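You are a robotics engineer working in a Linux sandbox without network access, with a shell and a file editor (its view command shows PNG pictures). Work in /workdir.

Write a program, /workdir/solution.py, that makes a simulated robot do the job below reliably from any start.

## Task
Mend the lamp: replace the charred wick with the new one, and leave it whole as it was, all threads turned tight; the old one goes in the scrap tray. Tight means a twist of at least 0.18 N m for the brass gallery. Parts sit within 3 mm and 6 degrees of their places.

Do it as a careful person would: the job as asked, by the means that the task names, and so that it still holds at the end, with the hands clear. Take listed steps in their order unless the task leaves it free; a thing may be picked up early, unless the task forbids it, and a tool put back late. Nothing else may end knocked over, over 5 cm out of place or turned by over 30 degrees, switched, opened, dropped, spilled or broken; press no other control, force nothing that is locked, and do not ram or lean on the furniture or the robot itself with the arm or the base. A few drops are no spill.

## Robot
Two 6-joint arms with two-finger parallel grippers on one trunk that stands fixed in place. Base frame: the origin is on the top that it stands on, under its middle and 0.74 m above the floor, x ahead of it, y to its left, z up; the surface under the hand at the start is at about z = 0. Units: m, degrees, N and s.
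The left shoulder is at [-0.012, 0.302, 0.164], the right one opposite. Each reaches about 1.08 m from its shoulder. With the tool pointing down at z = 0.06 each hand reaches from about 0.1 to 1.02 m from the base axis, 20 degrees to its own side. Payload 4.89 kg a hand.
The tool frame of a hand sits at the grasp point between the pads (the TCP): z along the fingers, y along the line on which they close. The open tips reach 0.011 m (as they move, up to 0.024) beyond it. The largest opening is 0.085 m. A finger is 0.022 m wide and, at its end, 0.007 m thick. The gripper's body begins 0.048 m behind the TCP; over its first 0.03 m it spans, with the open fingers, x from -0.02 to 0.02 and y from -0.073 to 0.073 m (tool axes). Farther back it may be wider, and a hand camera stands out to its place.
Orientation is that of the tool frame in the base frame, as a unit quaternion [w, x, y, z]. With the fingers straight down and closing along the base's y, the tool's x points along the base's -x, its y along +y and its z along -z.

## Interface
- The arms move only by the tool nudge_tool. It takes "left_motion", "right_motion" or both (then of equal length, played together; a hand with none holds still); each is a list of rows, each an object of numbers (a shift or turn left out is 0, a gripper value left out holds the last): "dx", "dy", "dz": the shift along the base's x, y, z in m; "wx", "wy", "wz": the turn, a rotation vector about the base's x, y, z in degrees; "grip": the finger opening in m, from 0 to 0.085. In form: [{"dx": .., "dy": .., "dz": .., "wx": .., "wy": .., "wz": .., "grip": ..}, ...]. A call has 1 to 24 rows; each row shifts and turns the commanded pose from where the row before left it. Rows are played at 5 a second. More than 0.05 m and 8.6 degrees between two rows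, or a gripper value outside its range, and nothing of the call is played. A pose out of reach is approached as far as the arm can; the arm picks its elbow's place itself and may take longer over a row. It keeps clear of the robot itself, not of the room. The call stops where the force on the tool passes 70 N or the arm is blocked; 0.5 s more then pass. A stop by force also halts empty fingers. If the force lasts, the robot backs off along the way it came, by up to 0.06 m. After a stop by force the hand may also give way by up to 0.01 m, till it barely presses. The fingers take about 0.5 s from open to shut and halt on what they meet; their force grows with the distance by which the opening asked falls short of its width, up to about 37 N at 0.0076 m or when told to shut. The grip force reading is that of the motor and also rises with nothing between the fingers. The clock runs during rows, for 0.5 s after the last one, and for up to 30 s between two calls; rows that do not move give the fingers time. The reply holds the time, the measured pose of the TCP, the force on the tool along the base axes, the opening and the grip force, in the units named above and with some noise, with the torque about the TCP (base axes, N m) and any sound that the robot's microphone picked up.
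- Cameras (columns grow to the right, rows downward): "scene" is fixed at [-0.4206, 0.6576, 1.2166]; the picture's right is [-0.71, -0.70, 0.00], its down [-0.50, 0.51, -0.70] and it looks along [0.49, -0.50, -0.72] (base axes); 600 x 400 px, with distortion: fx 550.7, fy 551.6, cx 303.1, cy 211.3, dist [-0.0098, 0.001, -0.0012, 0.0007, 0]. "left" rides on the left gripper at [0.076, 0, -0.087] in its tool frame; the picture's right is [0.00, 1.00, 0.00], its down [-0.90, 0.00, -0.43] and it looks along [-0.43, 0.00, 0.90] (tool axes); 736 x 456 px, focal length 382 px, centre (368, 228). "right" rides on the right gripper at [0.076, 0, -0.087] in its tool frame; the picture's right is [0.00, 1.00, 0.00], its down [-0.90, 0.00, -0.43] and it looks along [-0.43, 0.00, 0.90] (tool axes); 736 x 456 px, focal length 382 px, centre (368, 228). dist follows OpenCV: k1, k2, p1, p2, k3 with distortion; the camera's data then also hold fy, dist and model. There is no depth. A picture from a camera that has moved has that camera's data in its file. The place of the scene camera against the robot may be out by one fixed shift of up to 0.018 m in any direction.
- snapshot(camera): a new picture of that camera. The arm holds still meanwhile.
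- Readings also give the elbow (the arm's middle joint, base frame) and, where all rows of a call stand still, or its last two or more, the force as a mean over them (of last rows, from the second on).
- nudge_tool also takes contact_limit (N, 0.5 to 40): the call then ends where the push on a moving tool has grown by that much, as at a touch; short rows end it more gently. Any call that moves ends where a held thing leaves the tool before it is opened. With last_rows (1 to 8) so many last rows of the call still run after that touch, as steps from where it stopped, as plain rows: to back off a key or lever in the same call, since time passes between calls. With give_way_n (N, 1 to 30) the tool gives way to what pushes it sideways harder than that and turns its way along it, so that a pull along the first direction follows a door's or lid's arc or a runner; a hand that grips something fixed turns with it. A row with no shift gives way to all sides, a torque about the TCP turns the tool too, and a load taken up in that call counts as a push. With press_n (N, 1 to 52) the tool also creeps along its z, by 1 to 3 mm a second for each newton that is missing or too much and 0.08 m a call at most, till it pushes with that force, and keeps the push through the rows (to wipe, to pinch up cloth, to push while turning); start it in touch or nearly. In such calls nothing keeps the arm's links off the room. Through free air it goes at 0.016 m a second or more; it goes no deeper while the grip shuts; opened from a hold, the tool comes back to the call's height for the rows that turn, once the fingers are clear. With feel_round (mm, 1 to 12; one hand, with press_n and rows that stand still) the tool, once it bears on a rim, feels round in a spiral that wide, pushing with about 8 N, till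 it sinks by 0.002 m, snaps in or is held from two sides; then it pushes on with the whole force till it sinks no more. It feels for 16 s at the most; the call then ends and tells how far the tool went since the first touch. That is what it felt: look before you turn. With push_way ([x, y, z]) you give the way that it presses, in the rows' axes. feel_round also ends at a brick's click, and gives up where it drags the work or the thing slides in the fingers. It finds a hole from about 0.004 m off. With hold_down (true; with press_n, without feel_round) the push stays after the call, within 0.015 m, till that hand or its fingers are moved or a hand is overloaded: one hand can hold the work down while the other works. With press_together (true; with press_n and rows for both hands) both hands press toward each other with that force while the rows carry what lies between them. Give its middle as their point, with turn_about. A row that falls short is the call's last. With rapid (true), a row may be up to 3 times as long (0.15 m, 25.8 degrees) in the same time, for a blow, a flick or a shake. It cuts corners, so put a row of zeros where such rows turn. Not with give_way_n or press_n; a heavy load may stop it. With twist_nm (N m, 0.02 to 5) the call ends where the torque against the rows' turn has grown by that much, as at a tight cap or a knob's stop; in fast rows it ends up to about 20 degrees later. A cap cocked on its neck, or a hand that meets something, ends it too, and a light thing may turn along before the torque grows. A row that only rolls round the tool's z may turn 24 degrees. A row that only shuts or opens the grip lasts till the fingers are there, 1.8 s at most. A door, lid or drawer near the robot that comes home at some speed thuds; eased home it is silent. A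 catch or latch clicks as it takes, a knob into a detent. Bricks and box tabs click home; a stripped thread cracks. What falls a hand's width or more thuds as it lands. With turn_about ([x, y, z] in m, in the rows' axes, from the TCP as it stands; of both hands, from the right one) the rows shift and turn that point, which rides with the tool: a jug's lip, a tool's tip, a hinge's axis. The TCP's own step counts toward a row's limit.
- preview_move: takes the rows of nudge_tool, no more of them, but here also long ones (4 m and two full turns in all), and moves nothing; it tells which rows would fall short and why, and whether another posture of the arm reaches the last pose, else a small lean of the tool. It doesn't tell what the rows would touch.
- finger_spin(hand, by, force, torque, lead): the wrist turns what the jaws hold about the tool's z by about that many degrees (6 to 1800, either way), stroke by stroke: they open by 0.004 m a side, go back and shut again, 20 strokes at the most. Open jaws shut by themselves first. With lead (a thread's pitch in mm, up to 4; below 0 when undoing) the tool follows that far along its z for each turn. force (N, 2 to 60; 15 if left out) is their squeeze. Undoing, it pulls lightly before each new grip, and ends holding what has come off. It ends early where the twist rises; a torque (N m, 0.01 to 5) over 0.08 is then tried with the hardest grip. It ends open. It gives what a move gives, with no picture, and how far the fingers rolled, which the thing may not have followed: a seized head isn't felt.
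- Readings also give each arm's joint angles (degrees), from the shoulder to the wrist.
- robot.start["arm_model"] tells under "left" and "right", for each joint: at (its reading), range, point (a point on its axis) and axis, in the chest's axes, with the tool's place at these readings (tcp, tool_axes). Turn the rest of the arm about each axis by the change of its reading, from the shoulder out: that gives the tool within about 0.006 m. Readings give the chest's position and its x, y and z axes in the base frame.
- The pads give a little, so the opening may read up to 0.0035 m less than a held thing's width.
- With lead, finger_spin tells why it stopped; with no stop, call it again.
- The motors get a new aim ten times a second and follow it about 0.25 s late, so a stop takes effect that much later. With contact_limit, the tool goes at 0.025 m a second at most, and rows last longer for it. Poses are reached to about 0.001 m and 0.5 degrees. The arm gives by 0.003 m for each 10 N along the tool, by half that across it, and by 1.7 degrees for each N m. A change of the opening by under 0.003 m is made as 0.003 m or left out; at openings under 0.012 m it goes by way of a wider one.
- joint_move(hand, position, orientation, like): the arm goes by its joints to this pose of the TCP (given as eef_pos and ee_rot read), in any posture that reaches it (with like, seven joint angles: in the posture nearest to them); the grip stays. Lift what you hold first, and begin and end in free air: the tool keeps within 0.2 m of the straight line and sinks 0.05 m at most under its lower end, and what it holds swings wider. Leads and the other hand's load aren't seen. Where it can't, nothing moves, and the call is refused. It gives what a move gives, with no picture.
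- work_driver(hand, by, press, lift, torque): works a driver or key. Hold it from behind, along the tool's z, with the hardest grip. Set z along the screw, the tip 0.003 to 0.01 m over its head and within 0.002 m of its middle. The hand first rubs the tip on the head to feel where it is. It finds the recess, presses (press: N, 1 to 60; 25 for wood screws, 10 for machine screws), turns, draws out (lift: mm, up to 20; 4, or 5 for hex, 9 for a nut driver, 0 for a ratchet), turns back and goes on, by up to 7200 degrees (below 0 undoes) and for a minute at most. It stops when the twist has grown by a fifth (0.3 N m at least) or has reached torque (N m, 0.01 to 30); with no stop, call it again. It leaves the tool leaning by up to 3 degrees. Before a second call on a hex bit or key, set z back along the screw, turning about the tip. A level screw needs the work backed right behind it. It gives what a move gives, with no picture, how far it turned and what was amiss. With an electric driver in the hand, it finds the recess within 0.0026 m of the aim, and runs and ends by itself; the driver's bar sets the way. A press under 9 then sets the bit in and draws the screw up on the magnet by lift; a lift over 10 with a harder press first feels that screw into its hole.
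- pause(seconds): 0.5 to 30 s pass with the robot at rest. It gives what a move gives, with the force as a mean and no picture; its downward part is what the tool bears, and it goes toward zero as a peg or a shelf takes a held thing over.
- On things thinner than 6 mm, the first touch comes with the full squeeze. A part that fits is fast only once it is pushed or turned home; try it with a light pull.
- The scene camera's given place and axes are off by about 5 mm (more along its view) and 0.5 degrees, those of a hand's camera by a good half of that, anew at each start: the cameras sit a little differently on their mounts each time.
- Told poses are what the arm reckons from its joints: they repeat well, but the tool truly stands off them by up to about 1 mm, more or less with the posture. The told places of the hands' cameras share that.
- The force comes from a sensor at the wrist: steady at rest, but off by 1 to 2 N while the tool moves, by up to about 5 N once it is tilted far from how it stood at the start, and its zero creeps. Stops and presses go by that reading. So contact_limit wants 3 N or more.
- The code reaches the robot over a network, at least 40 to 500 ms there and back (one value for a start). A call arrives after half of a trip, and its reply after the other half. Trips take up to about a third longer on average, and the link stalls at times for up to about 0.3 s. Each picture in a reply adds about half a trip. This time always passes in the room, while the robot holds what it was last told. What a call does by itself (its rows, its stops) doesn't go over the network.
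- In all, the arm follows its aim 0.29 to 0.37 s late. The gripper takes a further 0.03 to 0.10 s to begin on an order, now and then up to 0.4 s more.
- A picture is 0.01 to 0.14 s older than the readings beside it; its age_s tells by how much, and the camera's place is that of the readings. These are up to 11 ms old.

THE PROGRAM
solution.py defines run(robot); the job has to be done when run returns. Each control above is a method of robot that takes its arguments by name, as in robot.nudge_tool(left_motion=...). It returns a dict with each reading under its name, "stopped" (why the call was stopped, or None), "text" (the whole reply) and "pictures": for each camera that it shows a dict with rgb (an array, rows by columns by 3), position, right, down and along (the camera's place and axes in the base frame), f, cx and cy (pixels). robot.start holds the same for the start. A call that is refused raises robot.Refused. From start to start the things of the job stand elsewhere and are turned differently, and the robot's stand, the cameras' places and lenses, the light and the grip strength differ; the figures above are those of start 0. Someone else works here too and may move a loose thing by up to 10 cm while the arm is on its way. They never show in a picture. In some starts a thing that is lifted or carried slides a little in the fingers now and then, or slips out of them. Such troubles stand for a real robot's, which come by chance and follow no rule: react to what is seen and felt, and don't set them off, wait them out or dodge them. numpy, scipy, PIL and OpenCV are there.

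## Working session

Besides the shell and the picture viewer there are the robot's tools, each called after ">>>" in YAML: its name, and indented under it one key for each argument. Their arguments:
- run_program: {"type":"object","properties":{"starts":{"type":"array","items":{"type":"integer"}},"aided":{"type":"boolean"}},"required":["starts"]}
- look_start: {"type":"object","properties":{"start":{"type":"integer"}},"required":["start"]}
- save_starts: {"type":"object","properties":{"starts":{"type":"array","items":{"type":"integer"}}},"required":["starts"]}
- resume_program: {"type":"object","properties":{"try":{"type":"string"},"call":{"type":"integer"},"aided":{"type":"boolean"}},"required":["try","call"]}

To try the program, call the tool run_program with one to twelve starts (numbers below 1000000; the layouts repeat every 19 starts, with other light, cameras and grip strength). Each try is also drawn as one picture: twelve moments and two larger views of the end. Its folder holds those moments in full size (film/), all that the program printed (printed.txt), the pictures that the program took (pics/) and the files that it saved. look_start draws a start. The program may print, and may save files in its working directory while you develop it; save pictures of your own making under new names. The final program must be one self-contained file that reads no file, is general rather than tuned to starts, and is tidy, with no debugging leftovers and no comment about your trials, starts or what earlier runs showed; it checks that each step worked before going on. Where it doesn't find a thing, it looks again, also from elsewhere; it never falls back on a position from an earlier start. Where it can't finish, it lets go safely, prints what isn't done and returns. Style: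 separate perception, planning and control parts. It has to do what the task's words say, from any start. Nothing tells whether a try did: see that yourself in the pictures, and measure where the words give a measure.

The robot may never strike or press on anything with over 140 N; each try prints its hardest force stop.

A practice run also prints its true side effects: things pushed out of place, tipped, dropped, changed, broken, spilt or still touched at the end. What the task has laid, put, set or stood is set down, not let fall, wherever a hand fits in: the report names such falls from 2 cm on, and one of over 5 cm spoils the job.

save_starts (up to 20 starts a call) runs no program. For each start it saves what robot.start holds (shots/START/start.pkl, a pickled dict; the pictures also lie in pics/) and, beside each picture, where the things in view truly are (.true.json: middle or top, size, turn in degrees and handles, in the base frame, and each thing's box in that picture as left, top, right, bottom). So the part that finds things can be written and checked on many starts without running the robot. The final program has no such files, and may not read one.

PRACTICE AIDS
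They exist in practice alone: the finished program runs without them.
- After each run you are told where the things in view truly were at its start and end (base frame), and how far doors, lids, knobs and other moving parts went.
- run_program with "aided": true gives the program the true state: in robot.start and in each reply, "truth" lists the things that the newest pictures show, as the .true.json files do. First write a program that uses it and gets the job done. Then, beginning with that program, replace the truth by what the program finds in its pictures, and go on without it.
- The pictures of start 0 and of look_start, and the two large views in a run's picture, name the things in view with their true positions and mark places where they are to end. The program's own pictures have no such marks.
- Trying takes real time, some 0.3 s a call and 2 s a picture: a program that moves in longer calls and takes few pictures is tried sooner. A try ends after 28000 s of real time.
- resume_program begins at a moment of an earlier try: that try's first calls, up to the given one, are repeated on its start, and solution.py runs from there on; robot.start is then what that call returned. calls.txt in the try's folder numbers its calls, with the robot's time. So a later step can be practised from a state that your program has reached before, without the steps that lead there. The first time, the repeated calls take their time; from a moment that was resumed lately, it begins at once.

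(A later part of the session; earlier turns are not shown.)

View /workdir/runs/021_start69/film.png

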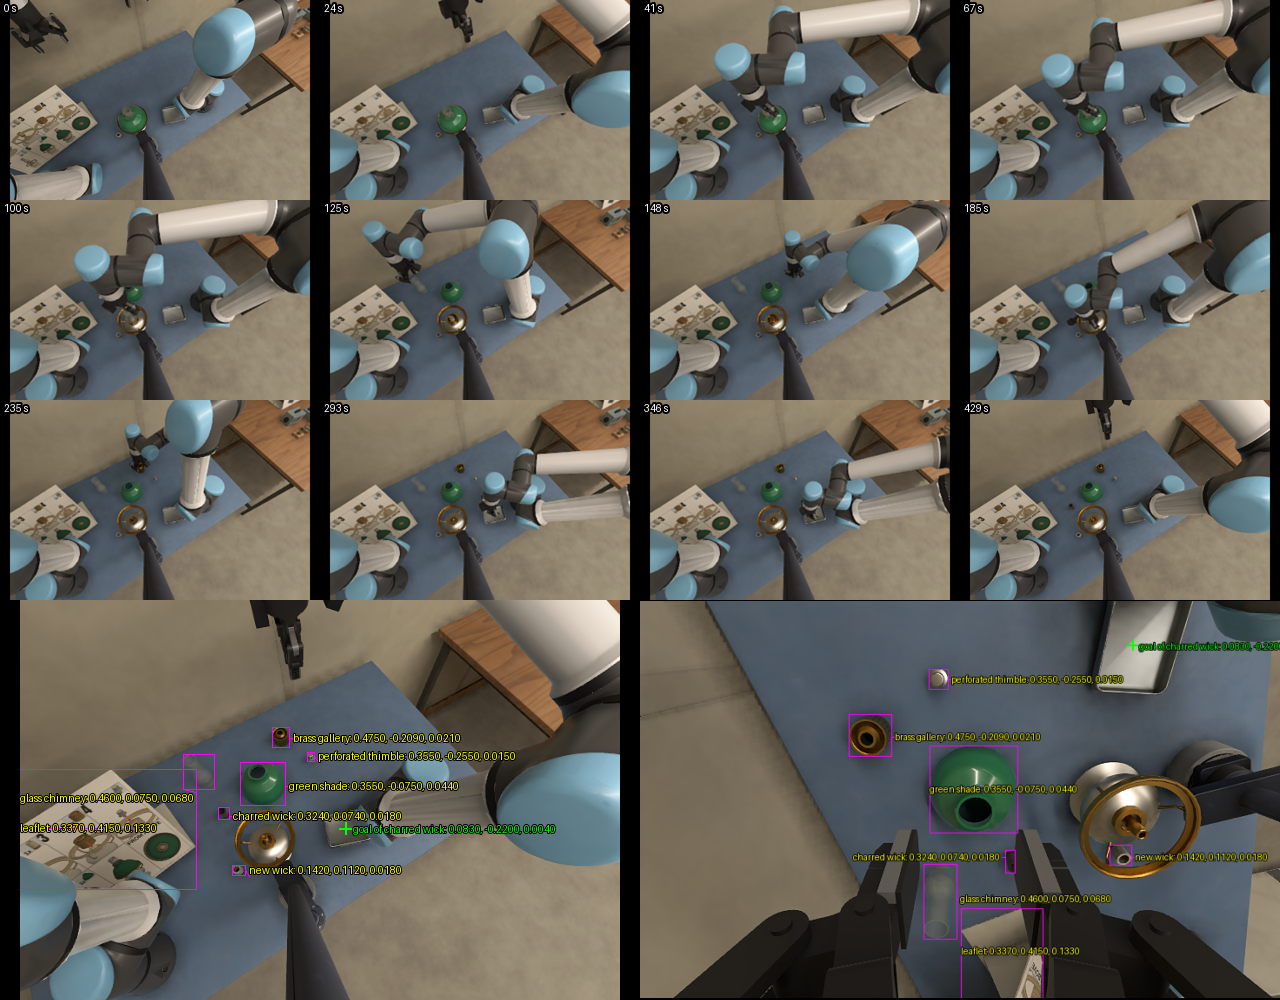

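```bash
cd /workdir; ls; wc -l src/*; cat mk.sh; cat src/a_head.py src/b_things.py
```

```text
dev_aim.py
dev_ba.py
dev_col.py
dev_core.py
dev_dims.py
dev_eval.py
dev_map.py
devlib.py
endstate.py
ex1.py
ex10.py
ex11.py
ex12.py
ex13.py
ex2.py
ex3.py
ex4.py
ex5.py
ex6.py
ex7.py
ex8.py
ex9.py
exlib.py
mk.sh
pics
runs
shots
solution.py
src
src_bak_019
start0
t1.py
t2.py
t3.py
t4.py
viz
  115 src/a_head.py
  141 src/b_things.py
  321 src/c_percep.py
  286 src/d_plan.py
  199 src/e_ctrl.py
  438 src/f_job.py
   82 src/z_debug.py
 1582 total
#!/bin/bash
cd /workdir
if [ "$1" = final ]; then cat src/[a-f]_*.py > solution.py; else cat src/[a-f]_*.py src/z_debug.py > solution.py; fi
python -c "import solution"
"""Mend the oil lamp: take it apart, change the wick and build it up again.

The file has four parts: what the things look like, perception, planning and
control, followed by the job that ties them together. Lengths are in metres,
angles in degrees, and places in the robot's base frame.
"""
import copy
from dataclasses import dataclass
from functools import lru_cache

import cv2
import numpy as np
from scipy.spatial.transform import Rotation

UP = np.array([0.0, 0.0, 1.0])


class Trouble(Exception):
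    """A step did not work."""


class Blocked(Trouble):
    """There is no way for the hand to do what is wanted."""


def unit(v):
    return v / np.linalg.norm(v, axis=-1, keepdims=True)


def heading(degrees):
    """The level unit vector at this angle from the base's x axis."""
    a = np.radians(degrees)
    return np.array([np.cos(a), np.sin(a), 0.0])


def bearing(v):
    """The angle of a vector from the base's x axis, seen from above."""
    return float(np.degrees(np.arctan2(v[1], v[0])))


def wrap(degrees):
    return (degrees + 180.0) % 360.0 - 180.0


def turn(vector):
    """The rotation matrix of a rotation vector in degrees."""
    return Rotation.from_rotvec(vector, degrees=True).as_matrix()


def level(p, z=0.0):
    """The point at height z straight above or below p."""
    return np.array([p[0], p[1], z], float)


def tipped(axis):
    """The shortest rotation that takes the upright direction to this axis."""
    hinge = np.cross(UP, axis)
    sine = np.linalg.norm(hinge)
    if sine < 1e-9:
        return np.eye(3) if axis[2] > 0 else turn([180.0, 0.0, 0.0])
    return turn(hinge / sine * np.degrees(np.arctan2(sine, axis[2])))


def tilt_of(axis):
    return float(np.degrees(np.arccos(np.clip(axis[2], -1.0, 1.0))))


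@dataclass
class Pose:
    """Where a round thing is: the middle of its foot and the way its axis points."""
    foot: np.ndarray
    axis: np.ndarray

    def at(self, height):
        return self.foot + self.axis * height

    def moved(self, change):
        """Shifted by the first three values, and its axis tipped by the last two."""
        return Pose(self.foot + change[:3], unit(self.axis + tipped(self.axis)[:, :2] @ change[3:5]))


def standing(foot):
    return Pose(np.array(foot, float), UP)


@dataclass
class Tool:
    """A pose of a hand: its grasp point, and its axes as columns."""
    position: np.ndarray
    rotation: np.ndarray

    def shifted(self, shift):
        return Tool(self.position + shift, self.rotation)

    def backed(self, distance):
        return self.shifted(-distance * self.rotation[:, 2])

    def following(self, old, new):
        """This pose carried along with a thing that has shifted and turned on the table."""
        spin = turn(UP * (bearing(new.axis) - bearing(old.axis)))
        return Tool(new.foot + spin @ (self.position - old.foot), spin @ self.rotation)

    def to_base(self, pose):
        return Pose(self.position + self.rotation @ pose.foot, self.rotation @ pose.axis)

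    def to_tool(self, pose):
        return Pose((pose.foot - self.position) @ self.rotation, pose.axis @ self.rotation)


def facing(azimuth, lean=0.0):
    """Fingers down with the camera on the side of azimuth; the hand leans over to that side."""
    x = heading(azimuth)
    y = np.cross(-UP, x)
    return turn(-lean * y) @ np.c_[x, y, -UP]


# ---------------------------------------------------------------------------
# The things
# ---------------------------------------------------------------------------

class Shape:
    """A solid of revolution that stands on z = 0.

    An outline runs anticlockwise round a cut through the solid, as corners
    (radius, height) in millimetres. A corner with a third value is a rim that
    shows as a line in pictures. Glass outlines hide nothing behind them.
    """
    CELL = 0.00025

    def __init__(self, *outlines, glass=()):
        self.outlines, self.glass = list(outlines), list(glass)
        loops = [np.array([c[:2] for c in o]) / 1000.0 for o in self.outlines + self.glass]
        self.corners = np.vstack(loops)
        self.sides = np.vstack([np.roll(o, -1, axis=0) - o for o in loops])
        self.sides_before = np.vstack([o - np.roll(o, 1, axis=0) for o in loops])
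        self.rims = np.array([len(c) > 2 for o in self.outlines + self.glass for c in o])
        self.radius, self.height = self.corners.max(axis=0)
        self.outer = cv2.convexHull(self.corners.astype(np.float32))[:, 0]
        solid = np.zeros((int(self.height / self.CELL) + 4, int(self.radius / self.CELL) + 4), np.uint8)
        for loop in loops[:len(self.outlines)]:
            cv2.fillPoly(solid, [np.round(loop / self.CELL).astype(np.int32)], 1)
        self.solid = cv2.erode(solid, np.ones((3, 3), np.uint8)).astype(bool)

    def carrying(self, other, height):
        """This shape with another one standing on its axis at the given height."""
        def raised(outlines):
            return [[(c[0], c[1] + 1000.0 * height) + c[2:] for c in o] for o in outlines]
        return Shape(*self.outlines, *raised(other.outlines), glass=self.glass + raised(other.glass))

    def edges(self, eye, spacing):
        """Points and directions of the rims and contours that show from the eye."""
        points, directions = [], []
        reach, facing = np.hypot(eye[0], eye[1]), np.arctan2(eye[1], eye[0])
        for (r, z), side, before, rim in zip(self.corners, self.sides, self.sides_before, self.rims):
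            if r > 0:
                a = np.linspace(0, 2 * np.pi, int(np.clip(2 * np.pi * r / spacing, 24, 144)), endpoint=False)
                front = [s[1] * (reach * np.cos(a) - r) - s[0] * (eye[2] - z) > 0 for s in (side, before)]
                a = a[(front[0] | front[1]) if rim else (front[0] ^ front[1])] + facing
                points.append(np.c_[r * np.cos(a), r * np.sin(a), np.full(len(a), z)])
                directions.append(np.c_[-np.sin(a), np.cos(a), np.zeros(len(a))])
            count = int(np.linalg.norm(side) / spacing)
            if count and side[1] > 1e-6:
                cosine = (r + side[0] / side[1] * (eye[2] - z)) / max(reach, 1e-6)
                along = (np.arange(count)[:, None] + 0.5) / count * side + (r, z)
                for a in facing + np.arccos(cosine) * np.array([-1, 1]) if abs(cosine) < 1 else ():
                    spin = np.array([[np.cos(a), np.sin(a), 0.0], UP])
                    points.append(along @ spin)
                    directions.append(np.tile(unit(side) @ spin, (count, 1)))
        points, directions = np.vstack(points), np.vstack(directions)
        shown = ~self.hides(points, eye)
        return points[shown], directions[shown]

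    def hides(self, points, eye):
        """Whether the solid lies between each point and the eye."""
        steps = np.arange(0.001, np.hypot(2 * self.radius, self.height), 0.0012, dtype=np.float32)
        rays = unit(eye - points).astype(np.float32)
        way = points.astype(np.float32)[:, None] + rays[:, None] * steps[:, None]
        rows = np.clip(way[..., 2] / self.CELL + 0.5, -1, self.solid.shape[0] - 1)
        columns = np.minimum(np.hypot(way[..., 0], way[..., 1]) / self.CELL + 0.5, self.solid.shape[1] - 1)
        return self.solid[np.floor(rows).astype(int), columns.astype(int)].any(axis=1)

    def hull(self, pose):
        """Points that span the solid in this pose."""
        points = np.vstack([self.outer[:, :1] * heading(a) + self.outer[:, 1:] * UP for a in range(0, 360, 30)])
        return pose.foot + points @ tipped(pose.axis).T

    def resting(self, place, tilt=0.0, yaw=0.0):
        """The pose on a level floor, with its middle over the place and its top tilted towards yaw."""
        sine, cosine = np.sin(np.radians(tilt)), np.cos(np.radians(tilt))
        aside = sine * heading(yaw) if tilt else np.zeros(3)
        return Pose(place - aside * self.height / 2 + UP * (self.outer @ (sine, -cosine)).max(), aside + cosine * UP)

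    def distance(self, pose, points):
        """How far each point is from the solid's surface."""
        height = (points - pose.foot) @ pose.axis
        radius = np.linalg.norm(points - pose.foot - height[:, None] * pose.axis, axis=1)
        offset = np.c_[radius, height][:, None] - self.corners
        share = np.clip((offset * self.sides).sum(axis=2) / (self.sides ** 2).sum(axis=1), 0, 1)
        return np.linalg.norm(offset - share[..., None] * self.sides, axis=2).min(axis=1)


@dataclass(frozen=True, eq=False)
class Part:
    """A part of the lamp that comes off."""
    name: str
    shape: Shape
    seat: float     # height of its foot in the lamp
    hold: float     # height of the hand's grasp point over its foot
    width: float    # its width between the fingers
    weight: float   # in newtons
    colours: tuple  # least and greatest warmth, greenness and lightness, against the table's
    fallen: tuple   # the tilts at which it lies when it has fallen over
    plain: float    # the share of its edges that show when it is on the lamp


RIM = "rim"
FONT = Shape(
    [(0, 0), (59.5, 0), (59.5, 4), (20, 22), (20, 30), (46, 38), (58, 52), (58, 64), (49.3, 77.7), (34, 85),
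     (22, 88, RIM), (21.9, 96.8, RIM), (14.3, 96.8, RIM), (14.3, 85), (8, 85), (8, 128.5), (6.5, 130),
     (4.6, 128.3, RIM), (4.6, 100), (0, 100)],
    [(65, 111.8, RIM), (77.7, 111.8), (77.7, 122.5, RIM), (74.9, 122.7, RIM), (73, 119), (73, 115),
     (64.8, 114.8, RIM)])
SLEEVE = Shape([(8.4, 0), (12, 0, RIM), (12, 7.2, RIM), (12, 36, RIM), (8.4, 36, RIM)])

OLD_WICK = Part("charred wick", SLEEVE, 0.085, 0.042, 0.024, 0.1, ((0.25, -0.1, -4), (1.2, 0.2, 2)), (90,), 0.4)
NEW_WICK = Part("new wick", SLEEVE, 0.085, 0.042, 0.024, 0.1, ((0.3, -0.05, -1), (0.9, 0.15, 2)), (90,), 0.5)
GALLERY = Part(
    "gallery",
    Shape([(14, 0), (27, 0, RIM), (26.9, 38, RIM), (24.3, 38, RIM), (23, 35), (23, 25), (17, 25),
           (17, 37.3, RIM), (13, 42.8, RIM), (9.2, 42.8, RIM), (9.2, 18), (14, 16)]),
    0.085, 0.037, 0.054, 1.1, ((0.8, 0.05, -4), (4, 0.8, 2)), (90,), 0.45)
THIMBLE = Part(
    "thimble",
    Shape([(0, 0), (4, 0), (4, 12), (12.7, 12), (13, 13.6, RIM), (9, 15), (9, 28.5), (7.7, 30.2, RIM), (0, 30.2)]),
    0.118, 0.0415, 0.018, 0.2, ((0.25, -0.05, -1.5), (0.8, 0.15, 2)), (54, 105), 0.7)
CHIMNEY = Part(
    "chimney",
    Shape(glass=[[(19, 0), (21, 0), (22, 14), (27, 28), (28.4, 40), (24.7, 54), (19.3, 72),
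                  (19.4, 135, RIM), (16.2, 135, RIM), (16.2, 72), (25, 40)]]),
    0.110, 0.115, 0.0385, 1.2, ((0.08, -0.02, -0.6), (0.45, 0.1, 0.8)), (95.4,), 0.38)
SHADE = Part(
    "shade",
    Shape([(68, 0), (72, 0, RIM), (71.6, 12.3), (66.8, 28), (57.3, 44.2), (44, 58), (27.5, 70),
           (28, 88, RIM), (23.8, 88, RIM), (24.3, 73, RIM), (41, 56), (54, 42), (63, 27)]),
    0.115, 0.093, 0.056, 2.8, ((-1, 0.18, -3), (0.5, 2, 2)), (), 0.5)

PITCH, THREAD_TURN = 0.002, 1080.0  # the gallery's thread
THREAD_RISE = PITCH * THREAD_TURN / 360
TRAY_SIZE, TRAY_HEIGHT, TRAY_FLOOR = (0.13, 0.10), 0.025, 0.004
LEAFLET_SIZE, LEAFLET_TOP = (0.42, 0.193), (0.056, 0.265)  # the top edge lies behind the middle


@lru_cache(maxsize=None)
def lamp_with(*parts):
    """The shape of the font with these parts in their seats."""
    return lamp_with(*parts[:-1]).carrying(parts[-1].shape, parts[-1].seat) if parts else FONT
```

```bash
cd /workdir; cat src/c_percep.py
```

```text
# ---------------------------------------------------------------------------
# Perception
# ---------------------------------------------------------------------------

STANDING_SLACK = (0.003, 0.003, 0.0005, 0, 0)
FREE_SLACK = (0.002, 0.002, 0.002, 0.04, 0.04)


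class View:
    """A picture with its camera, and what is drawn from it: edges and colours."""

    def __init__(self, picture, mount=np.zeros(6), table_colour=None):
        self.rgb = picture["rgb"]
        self.told_axes = np.array([picture[k] for k in ("right", "down", "along")], float)
        self.told_eye = np.array(picture["position"], float)
        self.focal = float(picture["f"])
        self.centre = np.array([picture["cx"], picture["cy"]], float) - 0.5
        self.mount_at(mount)
        self.open = np.ones(self.rgb.shape[:2], np.uint8)
        self.open[[0, -1]] = self.open[:, [0, -1]] = 0
        light = cv2.GaussianBlur(np.log(self.rgb.astype(np.float32) + 20.0), (0, 0), 0.7)
        self.slopes = [cv2.Scharr(light, cv2.CV_32F, *order, scale=1 / 32) for order in ((1, 0), (0, 1))]
        self.grain = self._grain()
        red, green, blue = cv2.split(np.log(cv2.GaussianBlur(self.rgb.astype(np.float32), (0, 0), 1.0) + 4.0))
        colours = np.dstack([red - blue, green - (red + blue) / 2, (red + green + blue) / 3])
        self.table_colour = self._table_colour(colours) if table_colour is None else table_colour
        self.colours = colours - self.table_colour
        self.bare = (self.colours[..., 0] < 0.17) & (np.abs(self.colours[..., 1]) < 0.06)

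    def _grain(self):
        """For each pixel the doubled angle of the edge there, of length one if it is clear."""
        x, y = self.slopes
        parts = np.dstack([(x * x - y * y).sum(2), (2 * x * y).sum(2), (x * x + y * y).sum(2)])
        parts /= parts[..., 2:] + 6.0 * np.percentile(parts[::4, ::4, 2], 35) + 1e-6
        return cv2.GaussianBlur(parts[..., :2], (0, 0), 1.0)

    def _table_colour(self, colours):
        """The colour of the blue table top, which fills much of an overview."""
        pixels = colours[self.open > 0]
        pixels = pixels[pixels[:, 1] < 0.15]
        return np.median(pixels[pixels[:, 0] < np.percentile(pixels[:, 0], 8) + 0.15], axis=0)

    def behind(self, bodies):
        """This view without what the bodies hide; each is given by points that span it."""
        view = copy.copy(self)
        view.open = self.open.copy()
        for points in bodies:
            cv2.fillConvexPoly(view.open, cv2.convexHull(self.project(points).astype(np.int32)), 0)
        return view

    def mount_at(self, mount):
        """Corrects the told camera by a shift and a turn, both in its own axes."""
        self.mount = mount
        self.eye = self.told_eye + mount[:3] @ self.told_axes
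        self.axes = turn(mount[3:]) @ self.told_axes

    def project(self, points):
        local = (points - self.eye) @ self.axes.T
        return local[..., :2] / np.maximum(local[..., 2:], 1e-3) * self.focal + self.centre

    def index(self, pixels):
        """Rows and columns of the nearest pixels; those outside fall on the border."""
        rows, columns = self.open.shape
        return (np.clip(pixels[..., 1] + 0.5, 0, rows - 1).astype(int),
                np.clip(pixels[..., 0] + 0.5, 0, columns - 1).astype(int))

    def on_level(self, pixel, height):
        """Where the ray of a pixel meets a level plane."""
        ray = np.r_[(pixel - self.centre) / self.focal, 1.0] @ self.axes
        return self.eye + ray * (height - self.eye[2]) / min(ray[2], -1e-3)

    def outline(self, shape, pose, pixels_apart=2.5):
        """The shape's edges in this picture: points in its own frame, and pixel normals."""
        frame = tipped(pose.axis)
        spacing = pixels_apart * np.linalg.norm(self.eye - pose.at(shape.height / 2)) / self.focal
        points, directions = shape.edges((self.eye - pose.foot) @ frame, spacing)
        world = pose.foot + points @ frame.T
        along = unit(self.project(world + 1e-4 * directions @ frame.T) - self.project(world) + 1e-9)
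        return points, np.c_[-along[:, 1], along[:, 0]]

    def nearest_edges(self, pixels, normals, reach):
        """Per pixel the best edge along its normal: how far off it is, and how clear."""
        steps = np.arange(-reach - 0.25, reach + 0.3, 0.25)
        line = (pixels[:, None] + normals[:, None] * steps[:, None]).astype(np.float32)
        x, y = (cv2.remap(s, line[..., 0], line[..., 1], cv2.INTER_CUBIC) for s in self.slopes)
        nx, ny = normals[:, 0, None, None], normals[:, 1, None, None]
        across, along = np.linalg.norm(x * nx + y * ny, axis=2), np.linalg.norm(y * nx - x * ny, axis=2)
        peak = (across[:, 1:-1] >= across[:, :-2]) & (across[:, 1:-1] > across[:, 2:])
        merit = np.sqrt(across[:, 1:-1]) * peak * np.exp(-0.5 * (steps[1:-1] / reach) ** 2)
        each, best = np.arange(len(pixels)), merit.argmax(axis=1) + 1
        low, top, high = (across[each, best + k] for k in (-1, 0, 1))
        off = steps[best] + 0.125 * np.clip((high - low) / (2 * top - low - high + 1e-9), -1, 1)
        clear = (top ** 2 - along[each, best] ** 2) / (top ** 2 + along[each, best] ** 2 + 0.012 ** 2)
        return off, np.maximum(clear, 0) * (merit.max(axis=1) > 0) * self.open[self.index(pixels)]


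def adjust(shape, views, pose, slack, mount_slack=None, reaches=(3.0, 2.0, 1.5, 1.5)):
    """Fits the shape's pose to the edges in the pictures, and the camera's mount if asked.

    slack holds how far each of the five values of Pose.moved may be off. Returns
    the pose and the share of the shape's edges that the pictures bear out.
    """
    slack = np.r_[slack, [] if mount_slack is None else mount_slack]
    free = np.flatnonzero(slack)
    change = np.zeros(len(slack))
    mount = views[0].mount

    def pixels(values, outlines):
        moved = pose.moved(values)
        for view in views if mount_slack is not None else ():
            view.mount_at(mount + values[5:])
        frame = tipped(moved.axis)
        return [view.project(moved.foot + points @ frame.T) for view, (points, _) in zip(views, outlines)]

    for reach in reaches:
        outlines = [view.outline(shape, pose.moved(change)) for view in views]
        normals = np.vstack([n for _, n in outlines])
        here = pixels(change, outlines)
        off, clear = np.hstack([view.nearest_edges(p, n, reach) for view, p, (_, n) in zip(views, here, outlines)])
        slopes = np.column_stack([
            ((np.vstack(pixels(change + 0.01 * slack[k] * np.eye(len(slack))[k], outlines))
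              - np.vstack(here)) * normals).sum(axis=1) * 100 for k in free])
        step = np.zeros(len(free))
        for _ in range(6):
            weight = 0.3 * clear ** 2 / (1 + ((off - slopes @ step) / (0.35 * reach)) ** 2) ** 2
            step = np.linalg.solve(slopes.T @ (slopes * weight[:, None]) + np.eye(len(free)),
                                   slopes.T @ (weight * off) - change[free] / slack[free])
        change[free] += step * slack[free]
    shown = np.hstack([view.open[view.index(p)] for view, p in zip(views, pixels(change, outlines))])
    borne_out = (clear > 0.6) & (np.abs(off - slopes @ step) < 1.0)
    return pose.moved(change), borne_out.sum() / max(shown.sum(), 0.6 * len(shown), 1)


def edge_scores(view, shape, pose, shifts):
    """How well the shape's edges lie on the picture's, for each shift of the pose."""
    points, normals = view.outline(shape, pose.moved(np.r_[shifts.mean(axis=0), 0, 0]))
    keep = slice(None, None, 1 + len(points) // 160)
    world = (pose.foot + points[keep] @ tipped(pose.axis).T).astype(np.float32)
    nx, ny = normals[keep].T
    where = view.index(view.project(world + shifts[:, None].astype(np.float32)))
    found, shown = view.grain[where], view.open[where]
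    agreement = (found[..., 0] * (nx * nx - ny * ny) + found[..., 1] * (2 * nx * ny)) * shown
    return agreement.sum(axis=1) / np.maximum(shown.sum(axis=1), 0.6 * len(world) + 1)


def search(view, shape, pose, radius):
    """The level shifts of the pose, up to radius, that fit the picture best, as (score, pose)."""
    step = 2.0 * np.linalg.norm(view.eye - pose.at(shape.height)) / view.focal
    ticks = step * np.arange(-int(radius / step), int(radius / step) + 1)
    scores = np.zeros((len(ticks), len(ticks)), np.float32)
    blocks = np.array_split(np.arange(len(ticks)), 1 + len(ticks) // 40)
    for rows in blocks:
        for columns in blocks:
            x, y = np.meshgrid(ticks[rows], ticks[columns], indexing="ij")
            shifts = np.c_[x.ravel(), y.ravel(), np.zeros(x.size)]
            scores[np.ix_(rows, columns)] = edge_scores(view, shape, pose, shifts).reshape(x.shape)
    peaks = np.argwhere(scores == cv2.dilate(scores, np.ones((5, 5), np.uint8)))
    peaks = peaks[np.argsort(-scores[tuple(peaks.T)])]
    return [(scores[i, j], pose.moved(np.array([ticks[i], ticks[j], 0, 0, 0]))) for i, j in peaks[:3]]


def candidates(view, shape, guesses, radius, slack, count=3):
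    """The likeliest poses round the guesses, refined, as (pose, share of edges borne out); the best first."""
    peaks = sorted((peak for guess in guesses for peak in search(view, shape, guess, radius)), key=lambda p: -p[0])
    return sorted((adjust(shape, [view], pose, slack) for _, pose in peaks[:count]), key=lambda fit: -fit[1])


def calibrate(views, shape, guess):
    """The hand camera's true mount, from pictures of one thing taken all round it."""
    seen = [candidates(view, shape, [guess], 0.012, (0.003, 0.003, 0.005, 0, 0), 2)[0][0].foot for view in views]
    rows = np.vstack([np.c_[np.eye(3)[:, :2], -view.told_axes.T] for view in views])
    solution = np.linalg.lstsq(rows, np.hstack(seen), rcond=None)[0]
    for view in views:
        view.mount_at(view.mount + np.r_[solution[2:], 0, 0, 0])
    pose, share = adjust(shape, views, standing(level(solution)), (0.002, 0.002, 0, 0, 0),
                         (0.003, 0.003, 0.003, 0.4, 0.4, 0.4), (4.0, 3.0, 2.0, 1.5, 1.5))
    return views[0].mount, pose, share


def in_fingers(view, tool, shape, held):
    """How a thing sits between the fingers, in the tool's frame, and the share of edges borne out.

    held is how it sat before. Its weight may have drawn it straight down; a knock may also have
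    shifted it sideways between the flat pads, or swung it about the closing line.
    """
    def best_shift(pose, shifts):
        scores = edge_scores(view, shape, pose, shifts)
        return scores.max(), Pose(pose.foot + shifts[scores.argmax()], pose.axis)

    before = tool.to_base(held)
    drops = np.arange(-0.006, shape.height / 2, 0.0005)[:, None] * -UP
    drawn = adjust(shape, [view], best_shift(before, drops)[1], (0.0005, 0.0005, 0.002, 0.015, 0.015))
    shifts = np.vstack([drops[::2] + x * tool.rotation[:, 0] for x in np.arange(-0.008, 0.0081, 0.0005)])
    pads = tool.backed(-0.012).position
    swings = [turn(angle * tool.rotation[:, 1]) for angle in range(-20, 21, 5)]
    guesses = [best_shift(Pose(pads + swing @ (before.foot - pads), swing @ before.axis), shifts) for swing in swings]
    knocked = adjust(shape, [view], max(guesses, key=lambda guess: guess[0])[1], FREE_SLACK)
    pose, share = knocked if knocked[1] > drawn[1] + 0.2 else drawn
    return tool.to_tool(pose), share


def in_lamp(view, part, lamp):
    """The pose of the lamp's topmost part, in its seat or askew on it; None if it is not there."""
    seat = standing(level(lamp.foot, part.seat))
    rises = np.arange(0, 0.0141, 0.0005)[:, None] * UP
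    risen = standing(seat.foot + rises[edge_scores(view, part.shape, seat, rises).argmax()])
    centred = adjust(part.shape, [view], risen, (0.0007, 0.0007, 0.001, 0.02, 0.02))
    askew = candidates(view, part.shape, [standing(seat.foot + 0.004 * UP)], 0.012, FREE_SLACK)[0]
    pose, share = askew if askew[1] > centred[1] + 0.15 else centred
    return pose if share > part.plain else None


def colour_of(view, shape, pose):
    """The middling colour of what the shape covers in the picture."""
    points, _ = view.outline(shape, pose)
    inside = view.project(pose.foot + points @ tipped(pose.axis).T)
    where = view.index(inside + 0.15 * (inside.mean(axis=0) - inside))
    return np.median(view.colours[where], axis=0)


def sightings(view, part):
    """Rough places on the table of patches that have the part's colour and about its size."""
    low, high = part.colours
    patches = ((view.colours > low) & (view.colours < high)).all(axis=2) & (view.open > 0)
    patches = cv2.morphologyEx(patches.astype(np.uint8), cv2.MORPH_CLOSE, np.ones((3, 3), np.uint8))
    _, _, boxes, middles = cv2.connectedComponentsWithStats(patches)
    size = np.hypot(2 * part.shape.radius, part.shape.height)
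    places = []
    for box, middle in zip(boxes[1:], middles[1:]):
        place = view.on_level(middle, part.shape.height / 2)
        scale = (place - view.eye) @ view.axes[2] / view.focal
        if box[4] * scale ** 2 > 0.06 * size ** 2 and 0.35 * size < box[2:4].max() * scale < 1.7 * size:
            places.append(level(place))
    return places


def recognise(view, part, guesses, radius):
    """The part resting as in one of the guesses and within radius of it, as (pose, share); or None."""
    upright = tilt_of(guesses[0].axis) < 1
    low, high = np.array(part.colours)[:, :2]
    for pose, share in candidates(view, part.shape, guesses, radius, STANDING_SLACK if upright else FREE_SLACK):
        hue = colour_of(view, part.shape, pose)[:2]
        if share > (0.42 if part is CHIMNEY else 0.55) and (hue > low).all() and (hue < high).all():
            return (pose if upright or part is not NEW_WICK else band_at_foot(view, pose)), share
    return None


def band_at_foot(view, pose):
    """The pose of a lying wick, turned round if need be so that its brass band is at its foot."""
    sides = [pose.at(height) + SLEEVE.radius * UP for height in (0.0036, SLEEVE.height - 0.0036)]
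    foot, top = view.colours[view.index(view.project(np.array(sides)))][:, 0]
    return pose if foot > top else Pose(pose.at(SLEEVE.height), -pose.axis)


def discover(view, part, tilts, near, floor_under):
    """Every (pose, share) of the part at these tilts: wherever its colour shows, and widely round near."""
    areas = [(place, 0.03) for place in sightings(view, part)] + ([] if near is None else [(near, 0.15)])
    fits = [recognise(view, part, [part.shape.resting(floor_under(place), tilt, yaw)
                                   for yaw in (range(0, 360, 15) if tilt else [0])], radius)
            for place, radius in areas for tilt in tilts]
    return [fit for fit in fits if fit]


@dataclass
class Rectangle:
    """A footprint on the table; its length lies along yaw."""
    middle: np.ndarray
    yaw: float
    size: tuple

    def local(self, points):
        return (points - self.middle) @ turn(self.yaw * UP)

    def point(self, along, across):
        return self.middle + along * heading(self.yaw) + across * heading(self.yaw + 90)


class TableMap:
    """A level plane seen from above: 1 where bare table showed through it, -1 where not, 0 unseen."""
    CELL = 0.005

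    def __init__(self, views, height=0.0):
        x, y = np.meshgrid(np.arange(-0.2, 0.85, self.CELL), np.arange(-0.9, 0.9, self.CELL), indexing="ij")
        self.points = np.dstack([x, y, np.zeros_like(x)])
        self.cells = np.zeros(x.shape, np.float32)
        for view in views:
            where = view.index(view.project(self.points + height * UP))
            shown = view.open[where] > 0
            self.cells[shown & (self.cells == 0)] = -1
            self.cells[shown & view.bare[where]] = 1
        self.far_edge = x[(self.cells > 0).sum(axis=1) > 40].max(initial=0.0)

    def still_bare(self, view, place, radius):
        """Whether a new picture shows nothing on the table round the place; notes it if it does."""
        disc = np.linalg.norm(self.points - place, axis=2) < radius
        covered = cv2.erode(view.open, np.ones((15, 15), np.uint8)) & ~view.bare
        bare = covered[view.index(view.project(self.points[disc]))].sum() * self.CELL ** 2 < 0.0004
        if not bare:
            self.cells[disc] = -1
        return bare

    def find_rectangle(self, size, yaws, allowed, open_side=False):
        """The covered rectangle with bare table round it, and how clear it is (2 at best).

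        With open_side, the long side to the left of yaw need not border on bare table.
        """
        half = int(np.hypot(*size) / 2 / self.CELL) + 4
        ticks = self.CELL * np.arange(-half, half + 1)
        grid = np.dstack(np.meshgrid(ticks, ticks, [0.0], indexing="ij"))[:, :, :3]
        best = (None, -np.inf)
        for yaw in yaws:
            local = grid @ turn(yaw * UP)
            beyond = (np.abs(local[..., :2]) - np.divide(size, 2)).max(axis=2)
            counted = local[..., 1] < (0.0 if open_side else np.inf)
            inside, outside = (beyond < 0) & (beyond > -0.03) & counted, (beyond > 0) & (beyond < 0.02) & counted
            scores = cv2.filter2D(self.cells, -1, outside / outside.sum() - inside / inside.sum())
            cell = np.unravel_index(np.where(allowed, scores, -np.inf).argmax(), scores.shape)
            if scores[cell] > best[1]:
                best = (Rectangle(self.points[cell], yaw, size), scores[cell])
        return best
```

```bash
cd /workdir; cat src/d_plan.py
```

```text
# ---------------------------------------------------------------------------
# Planning
# ---------------------------------------------------------------------------

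def chain(start, end, radius, count):
    """Spheres, as rows of x, y, z and radius, along a line."""
    return np.c_[np.linspace(start, end, count), np.full(count, radius)]


def sphere_gaps(points, spheres):
    """For each point its distance from the nearest of the spheres."""
    return (np.linalg.norm(points[:, None] - spheres[:, :3], axis=2) - spheres[:, 3]).min(axis=1, initial=np.inf)


def finger_tip(opening):
    """How far the finger tips reach beyond the grasp point."""
    return np.interp(opening, [0.024, 0.054, 0.07, 0.085], [0.0245, 0.0206, 0.017, 0.011])


def hand_spheres(tool, opening):
    """Spheres that cover the fingers, the gripper's body and the camera."""
    tip, gap = finger_tip(opening), opening / 2
    half = [(x, gap + 0.005, tip - back, 0.006) for x in (-0.006, 0.006) for back in (0.006, 0.016, 0.028)]
    half += [(0, gap + 0.014, tip - 0.045, 0.017), (0, 0.026 + 0.6 * gap, -0.045, 0.021),
             (0, 0.045, -0.068, 0.021), (0.08, 0.02, -0.102, 0.026)]
    body = [(0, 0, -0.068, 0.021), (0, 0, -0.112, 0.04), (0, 0, -0.15, 0.045), (0, 0, -0.195, 0.045),
            (0.045, 0, -0.125, 0.025)]
    spheres = np.vstack([half, np.array(half) * [1, -1, 1, 1], body])
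    return np.c_[tool.position + spheres[:, :3] @ tool.rotation.T, spheres[:, 3]]


def finger_screens(tool, opening):
    """For each finger the corners of a body that covers it in the hand camera's picture."""
    tip, gap = finger_tip(opening) + 0.002, opening / 2
    pad = [(x, y, z) for x in (-0.012, 0.012) for y in (gap - 0.001, gap + 0.009) for z in (tip, tip - 0.04)]
    link = [(x, y, z) for x in (-0.02, 0.02) for y, z in
            ((gap + 0.003, tip - 0.035), (gap + 0.026, tip - 0.035), (0.075, -0.055), (gap + 0.003, -0.055))]
    return [tool.position + np.array(corners) * [1, side, 1] @ tool.rotation.T
            for corners in (pad, link) for side in (-1, 1)]


def pad_screens(tool, opening):
    """Only the near halves of the pads, which is all that hides a thing between them."""
    tip, gap = finger_tip(opening) + 0.001, opening / 2
    pad = [(x, y, z) for x in (0.004, 0.012) for y in (gap - 0.0003, gap + 0.012) for z in (tip, tip - 0.038)]
    return [tool.position + np.array(pad) * [1, side, 1] @ tool.rotation.T for side in (-1, 1)]


class Linkage:
    """The geometry of one arm with its elbow up."""
    UPPER, FORE, ASIDE, KNUCKLE, WRIST = 0.425, 0.392, 0.134, 0.1, 0.242

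    def __init__(self, start, side):
        self.shoulder = np.add(start["chest position"], start["arm_model"][side]["point"][0])
        self.hand = 1.0 if side == "right" else -1.0

    def plane(self, tool):
        """The azimuth of the plane in which the arm bends."""
        wrist = level(tool.backed(self.WRIST).position - self.shoulder)
        return bearing(wrist) - self.hand * np.degrees(np.arcsin(min(1.0, self.ASIDE / np.linalg.norm(wrist))))

    def roll(self, tool):
        """The last joint's angle: nought with the camera on the shoulder's side."""
        upright = tipped(-tool.rotation[:, 2]).T @ tool.rotation
        return wrap(bearing(upright[:, 0]) - self.plane(tool) - 180.0)

    def posed(self, position, roll, back=UP):
        """The hand at this place and roll, with its back end pointing the given way."""
        plane = self.plane(Tool(position, tipped(back) @ facing(0.0)))
        return Tool(position, tipped(back) @ facing(plane + 180.0 + roll))

    def spheres(self, tool, opening):
        """Spheres that cover the arm from the shoulder to the finger tips."""
        ahead = heading(self.plane(tool))
        aside = self.hand * np.cross(UP, ahead)
        wrist = tool.backed(self.WRIST).position
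        knuckle = wrist - self.KNUCKLE * unit(self.hand * np.cross(tool.rotation[:, 2], aside))
        reach = knuckle - self.ASIDE * aside - self.shoulder
        span = np.linalg.norm(reach)
        cosine = (self.UPPER ** 2 + span ** 2 - self.FORE ** 2) / (2 * self.UPPER * span)
        rise = np.arctan2(reach[2], reach @ ahead) + np.arccos(np.clip(cosine, -1.0, 1.0))
        elbow = self.shoulder + self.UPPER * (np.cos(rise) * ahead + np.sin(rise) * UP)
        return np.vstack([chain(self.shoulder + 0.138 * aside, elbow + 0.138 * aside, 0.065, 8),
                          chain(elbow, self.shoulder + reach, 0.05, 9),
                          chain(self.shoulder + reach, knuckle, 0.05, 4), chain(knuckle, wrist, 0.055, 3),
                          hand_spheres(tool, opening)])

    def sweep(self, start, goal, step):
        """Poses from start to goal on an arc round the shoulder, one for each row."""
        def values(tool):
            offset = tool.position - self.shoulder
            return np.r_[bearing(offset), np.hypot(*offset[:2]), offset[2], self.roll(tool), -tool.rotation[:, 2]]
        first, last = values(start), values(goal)
        count = max(1, int(np.linalg.norm(goal.position - start.position) / step))
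        while True:
            tools = [self.posed(self.shoulder + v[1] * heading(v[0]) + v[2] * UP, v[3], unit(v[4:]))
                     for v in np.linspace(first, last, count + 1)]
            rows = np.array([difference(a, b) for a, b in zip(tools, tools[1:])])
            excess = max(np.linalg.norm(rows[:, :3], axis=1).max() / step,
                         np.linalg.norm(rows[:, 3:], axis=1).max() / 8.0)
            if excess <= 1.0:
                return tools[1:]
            count = int(count * excess) + 1


def difference(start, goal):
    """The shift and the turn that take one pose of the hand to another."""
    return np.r_[goal.position - start.position,
                 Rotation.from_matrix(goal.rotation @ start.rotation.T).as_rotvec(degrees=True)]


def straight(start, goal, step):
    """Poses from start to goal on a straight line, one for each row."""
    way = difference(start, goal)
    count = int(max(np.linalg.norm(way[:3]) / step, np.linalg.norm(way[3:]) / 8.0)) + 1
    return [Tool(start.position + way[:3] * k / count, turn(way[3:] * k / count) @ start.rotation)
            for k in range(1, count + 1)]


@dataclass
class Load:
    """A part in the fingers, with its pose in the tool's frame."""
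    part: Part
    pose: Pose

    @property
    def lean(self):
        """The angle between the part's axis and the fingers."""
        return tilt_of(-self.pose.axis)

    def setting(self, foot, azimuth):
        """The pose of the hand that stands the part upright with its foot here."""
        rotation = facing(azimuth)
        rotation = tipped(rotation @ self.pose.axis).T @ rotation
        return Tool(foot - rotation @ self.pose.foot, rotation)


def grasp_of(part, pose, azimuth, lean=0.0, sunk=0.008):
    """The pose of the hand that takes the part; a leaning hand reaches across its axis by sunk."""
    rotation = tipped(pose.axis) @ facing(azimuth, lean)
    fingers, tip = rotation[:, 2], finger_tip(part.width)
    across = fingers - (fingers @ pose.axis) * pose.axis
    tips = pose.at(part.hold - tip + 0.009 * np.linalg.norm(across)) + sunk * across
    return Tool(tips - tip * fingers, rotation)


def grasps(part, pose):
    """The ways of taking a loose part, as (cost, tool); from a fallen one the hand can stand it up."""
    tilt, yaw = tilt_of(pose.axis), bearing(pose.axis)
    if tilt < 30:
        return [(abs(lean) / 12, grasp_of(part, pose, azimuth, lean))
                for azimuth in range(0, 360, 15) for lean in (0, 12, -12, 24, -24, 36)]
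    options = [(max(lean, tilt - lean) / 20 - 200 * sunk, grasp_of(part, pose, yaw + 90 + 90 * side, side * lean, sunk))
               for side in (1, -1) for lean in range(25, 76, 10) for sunk in (0.008, 0.006, 0.004, 0.002)]
    return [(cost, tool) for cost, tool in options if tilt_of(-tool.rotation[:, 2]) < 60
            and tool.backed(-finger_tip(part.width)).position[2] - 0.011 * abs(tool.rotation[2, 0]) > 0.002]


class World:
    """What is known to stand where, and the room that this leaves for the working arm."""
    MAST = np.vstack([chain((0.01, 0, 0.1), (-0.15, 0, 0.72), 0.025, 16),
                      chain((-0.06, 0, 0.085), (0.055, 0, 0.085), 0.035, 5), [[0, 0, 0.02, 0.055]]])

    def __init__(self, linkage):
        self.linkage = linkage
        self.lamp = self.tray = self.leaflet = self.table = None
        self.fitted = [OLD_WICK, GALLERY, THIMBLE, CHIMNEY, SHADE]
        self.loose = {}
        self.other_arm = np.zeros((0, 4))

    @property
    def lamp_shape(self):
        return lamp_with(*self.fitted)

    def forget(self, part):
        self.loose.pop(part, None)
        self.fitted = [other for other in self.fitted if other is not part]

    def is_seated(self, part, pose):
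        return np.linalg.norm(pose.foot - level(self.lamp.foot, part.seat)) < 0.0027 and tilt_of(pose.axis) < 5

    def in_tray(self, point):
        return self.tray is not None and (np.abs(self.tray.local(point)[:2]) < np.divide(TRAY_SIZE, 2)).all()

    def floor_under(self, point):
        return level(point, TRAY_FLOOR if self.in_tray(point) else 0.0)

    def bodies(self, apart_from):
        """For each tall thing but this part, points that span it."""
        bodies = [part.shape.hull(pose) for part, pose in self.loose.items() if part is not apart_from]
        if self.leaflet is not None:
            cut = [(-LEAFLET_SIZE[1] / 2, 0.0), (LEAFLET_SIZE[1] / 2, 0.0), LEAFLET_TOP]
            bodies.append(np.array([self.leaflet.point(end * LEAFLET_SIZE[0], across) + height * UP
                                    for end in (-0.5, 0.5) for across, height in cut]))
        return bodies + [self.lamp_shape.hull(self.lamp)]

    def gaps(self, spheres, apart_from=()):
        """For each sphere its distance from the nearest thing."""
        points = spheres[:, :3]
        gaps = [sphere_gaps(points, self.MAST), sphere_gaps(points, self.other_arm)]
        gaps += [part.shape.distance(pose, points) for part, pose in self.loose.items() if part not in apart_from]
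        if self.lamp is not None and FONT not in apart_from:
            gaps.append(self.lamp_shape.distance(self.lamp, points))
        if self.table is not None:
            gaps.append(self.table.far_edge - points[:, 0])
        if self.tray is not None:
            beyond = (np.abs(self.tray.local(points)[:, :2]) - np.divide(TRAY_SIZE, 2)).max(axis=1)
            gaps.append(np.hypot(beyond, np.maximum(points[:, 2] - TRAY_HEIGHT, 0)))
        if self.leaflet is not None:
            along, across, height = self.leaflet.local(points).T
            run, rise = unit(np.array([LEAFLET_TOP[0] + LEAFLET_SIZE[1] / 2, LEAFLET_TOP[1]]))
            face = run * height - rise * (across + LEAFLET_SIZE[1] / 2)
            cut = np.max([face, across - LEAFLET_SIZE[1] / 2, height - LEAFLET_TOP[1]], axis=0)
            gaps.append(np.hypot(np.maximum(cut, 0), np.maximum(np.abs(along) - LEAFLET_SIZE[0] / 2, 0)) - 0.008)
        return np.min(gaps, axis=0) - spheres[:, 3]

    def clearance(self, tools, opening, load=None, apart_from=()):
        """The least room round the working arm in these poses."""
        spheres = np.vstack([self.linkage.spheres(tool, opening) for tool in tools])
        if (spheres[:, 2] - spheres[:, 3]).min() < 0.001:
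            return -1.0
        if load is not None:
            points = np.vstack([load.part.shape.hull(tool.to_base(load.pose)) for tool in tools])
            spheres = np.vstack([spheres, np.c_[points, np.zeros(len(points))]])
        return self.gaps(spheres, apart_from).min()

    def route(self, start, goal, opening, load, step):
        """Poses that lead up from start, over everything on the table and down to goal."""
        def depth(tool):
            spheres = hand_spheres(tool, opening)
            lowest = (spheres[:, 2] - spheres[:, 3]).min()
            if load is not None:
                lowest = min(lowest, load.part.shape.hull(tool.to_base(load.pose))[:, 2].min())
            return tool.position[2] - lowest

        over = max(CHIMNEY.shape.height, self.lamp_shape.height) + 0.02 + max(depth(start), depth(goal))
        best, most = None, -np.inf
        for height in max(over, start.position[2], goal.position[2]) + np.arange(0, 0.19, 0.03):
            first, last = (Tool(level(tool.position, height), tool.rotation) for tool in (start, goal))
            arc = self.linkage.sweep(first, last, step)
            room = self.clearance(arc[::2], opening, load)
            if room > most + 0.002:
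                best, most = straight(start, first, step) + [first] + arc + [last] + straight(last, goal, step), room
            if room > 0.015:
                break
        return best, most

    def ranked(self, options, opening, load=None, apart_from=()):
        """Those of the (cost, tool) options that can be entered along the fingers, the best first."""
        ranks = []
        for cost, tool in options:
            roll = abs(self.linkage.roll(tool))
            if roll < 150:
                room = self.clearance([tool.backed(back) for back in (0, 0.03, 0.07, 0.11, 0.15)],
                                      opening, load, apart_from)
                if room > 0.003:
                    ranks.append((cost + roll / 900 + max(0.0, 0.035 - room) / 0.012, tool))
        return sorted(ranks, key=lambda rank: rank[0])

    def over_lamp(self, height, roll):
        return self.linkage.posed(level(self.lamp.foot, height), roll)

    def free_rolls(self, height, opening):
        """The ends of the widest range through which the hand can roll over the lamp."""
        runs = [[]]
        for roll in range(-150, 151, 15):
            if self.clearance([self.over_lamp(height, roll)], opening, apart_from=(FONT,)) > 0.005:
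                runs[-1].append(roll)
            else:
                runs.append([])
        widest = max(runs, key=len)
        if len(widest) < 7:
            raise Blocked("there is no room for the hand to turn over the lamp")
        return widest[0], widest[-1]

    def free_spots(self, part):
        """Places on bare table for setting the part down, the best first."""
        bare = cv2.distanceTransform((self.table.cells > 0).astype(np.uint8), cv2.DIST_L2, 5) * self.table.CELL
        spots = self.table.points[::3, ::3][bare[::3, ::3] > part.shape.radius + 0.03]
        from_shoulder = np.linalg.norm(level(self.linkage.shoulder) - spots, axis=1)
        spots = spots[(from_shoulder > 0.33) & (from_shoulder < 0.7) & (spots[:, 0] > 0.2)]
        room = np.min([self.gaps(np.c_[spots + height * UP, np.full(len(spots), radius)])
                       for height, radius in ((0.02, part.shape.radius), (0.11, 0.06), (0.2, 0.06))], axis=0)
        cost = np.linalg.norm(spots - level(self.lamp.foot), axis=1) - 8 * np.minimum(room, 0.08)
        return spots[np.argsort(cost)]
```

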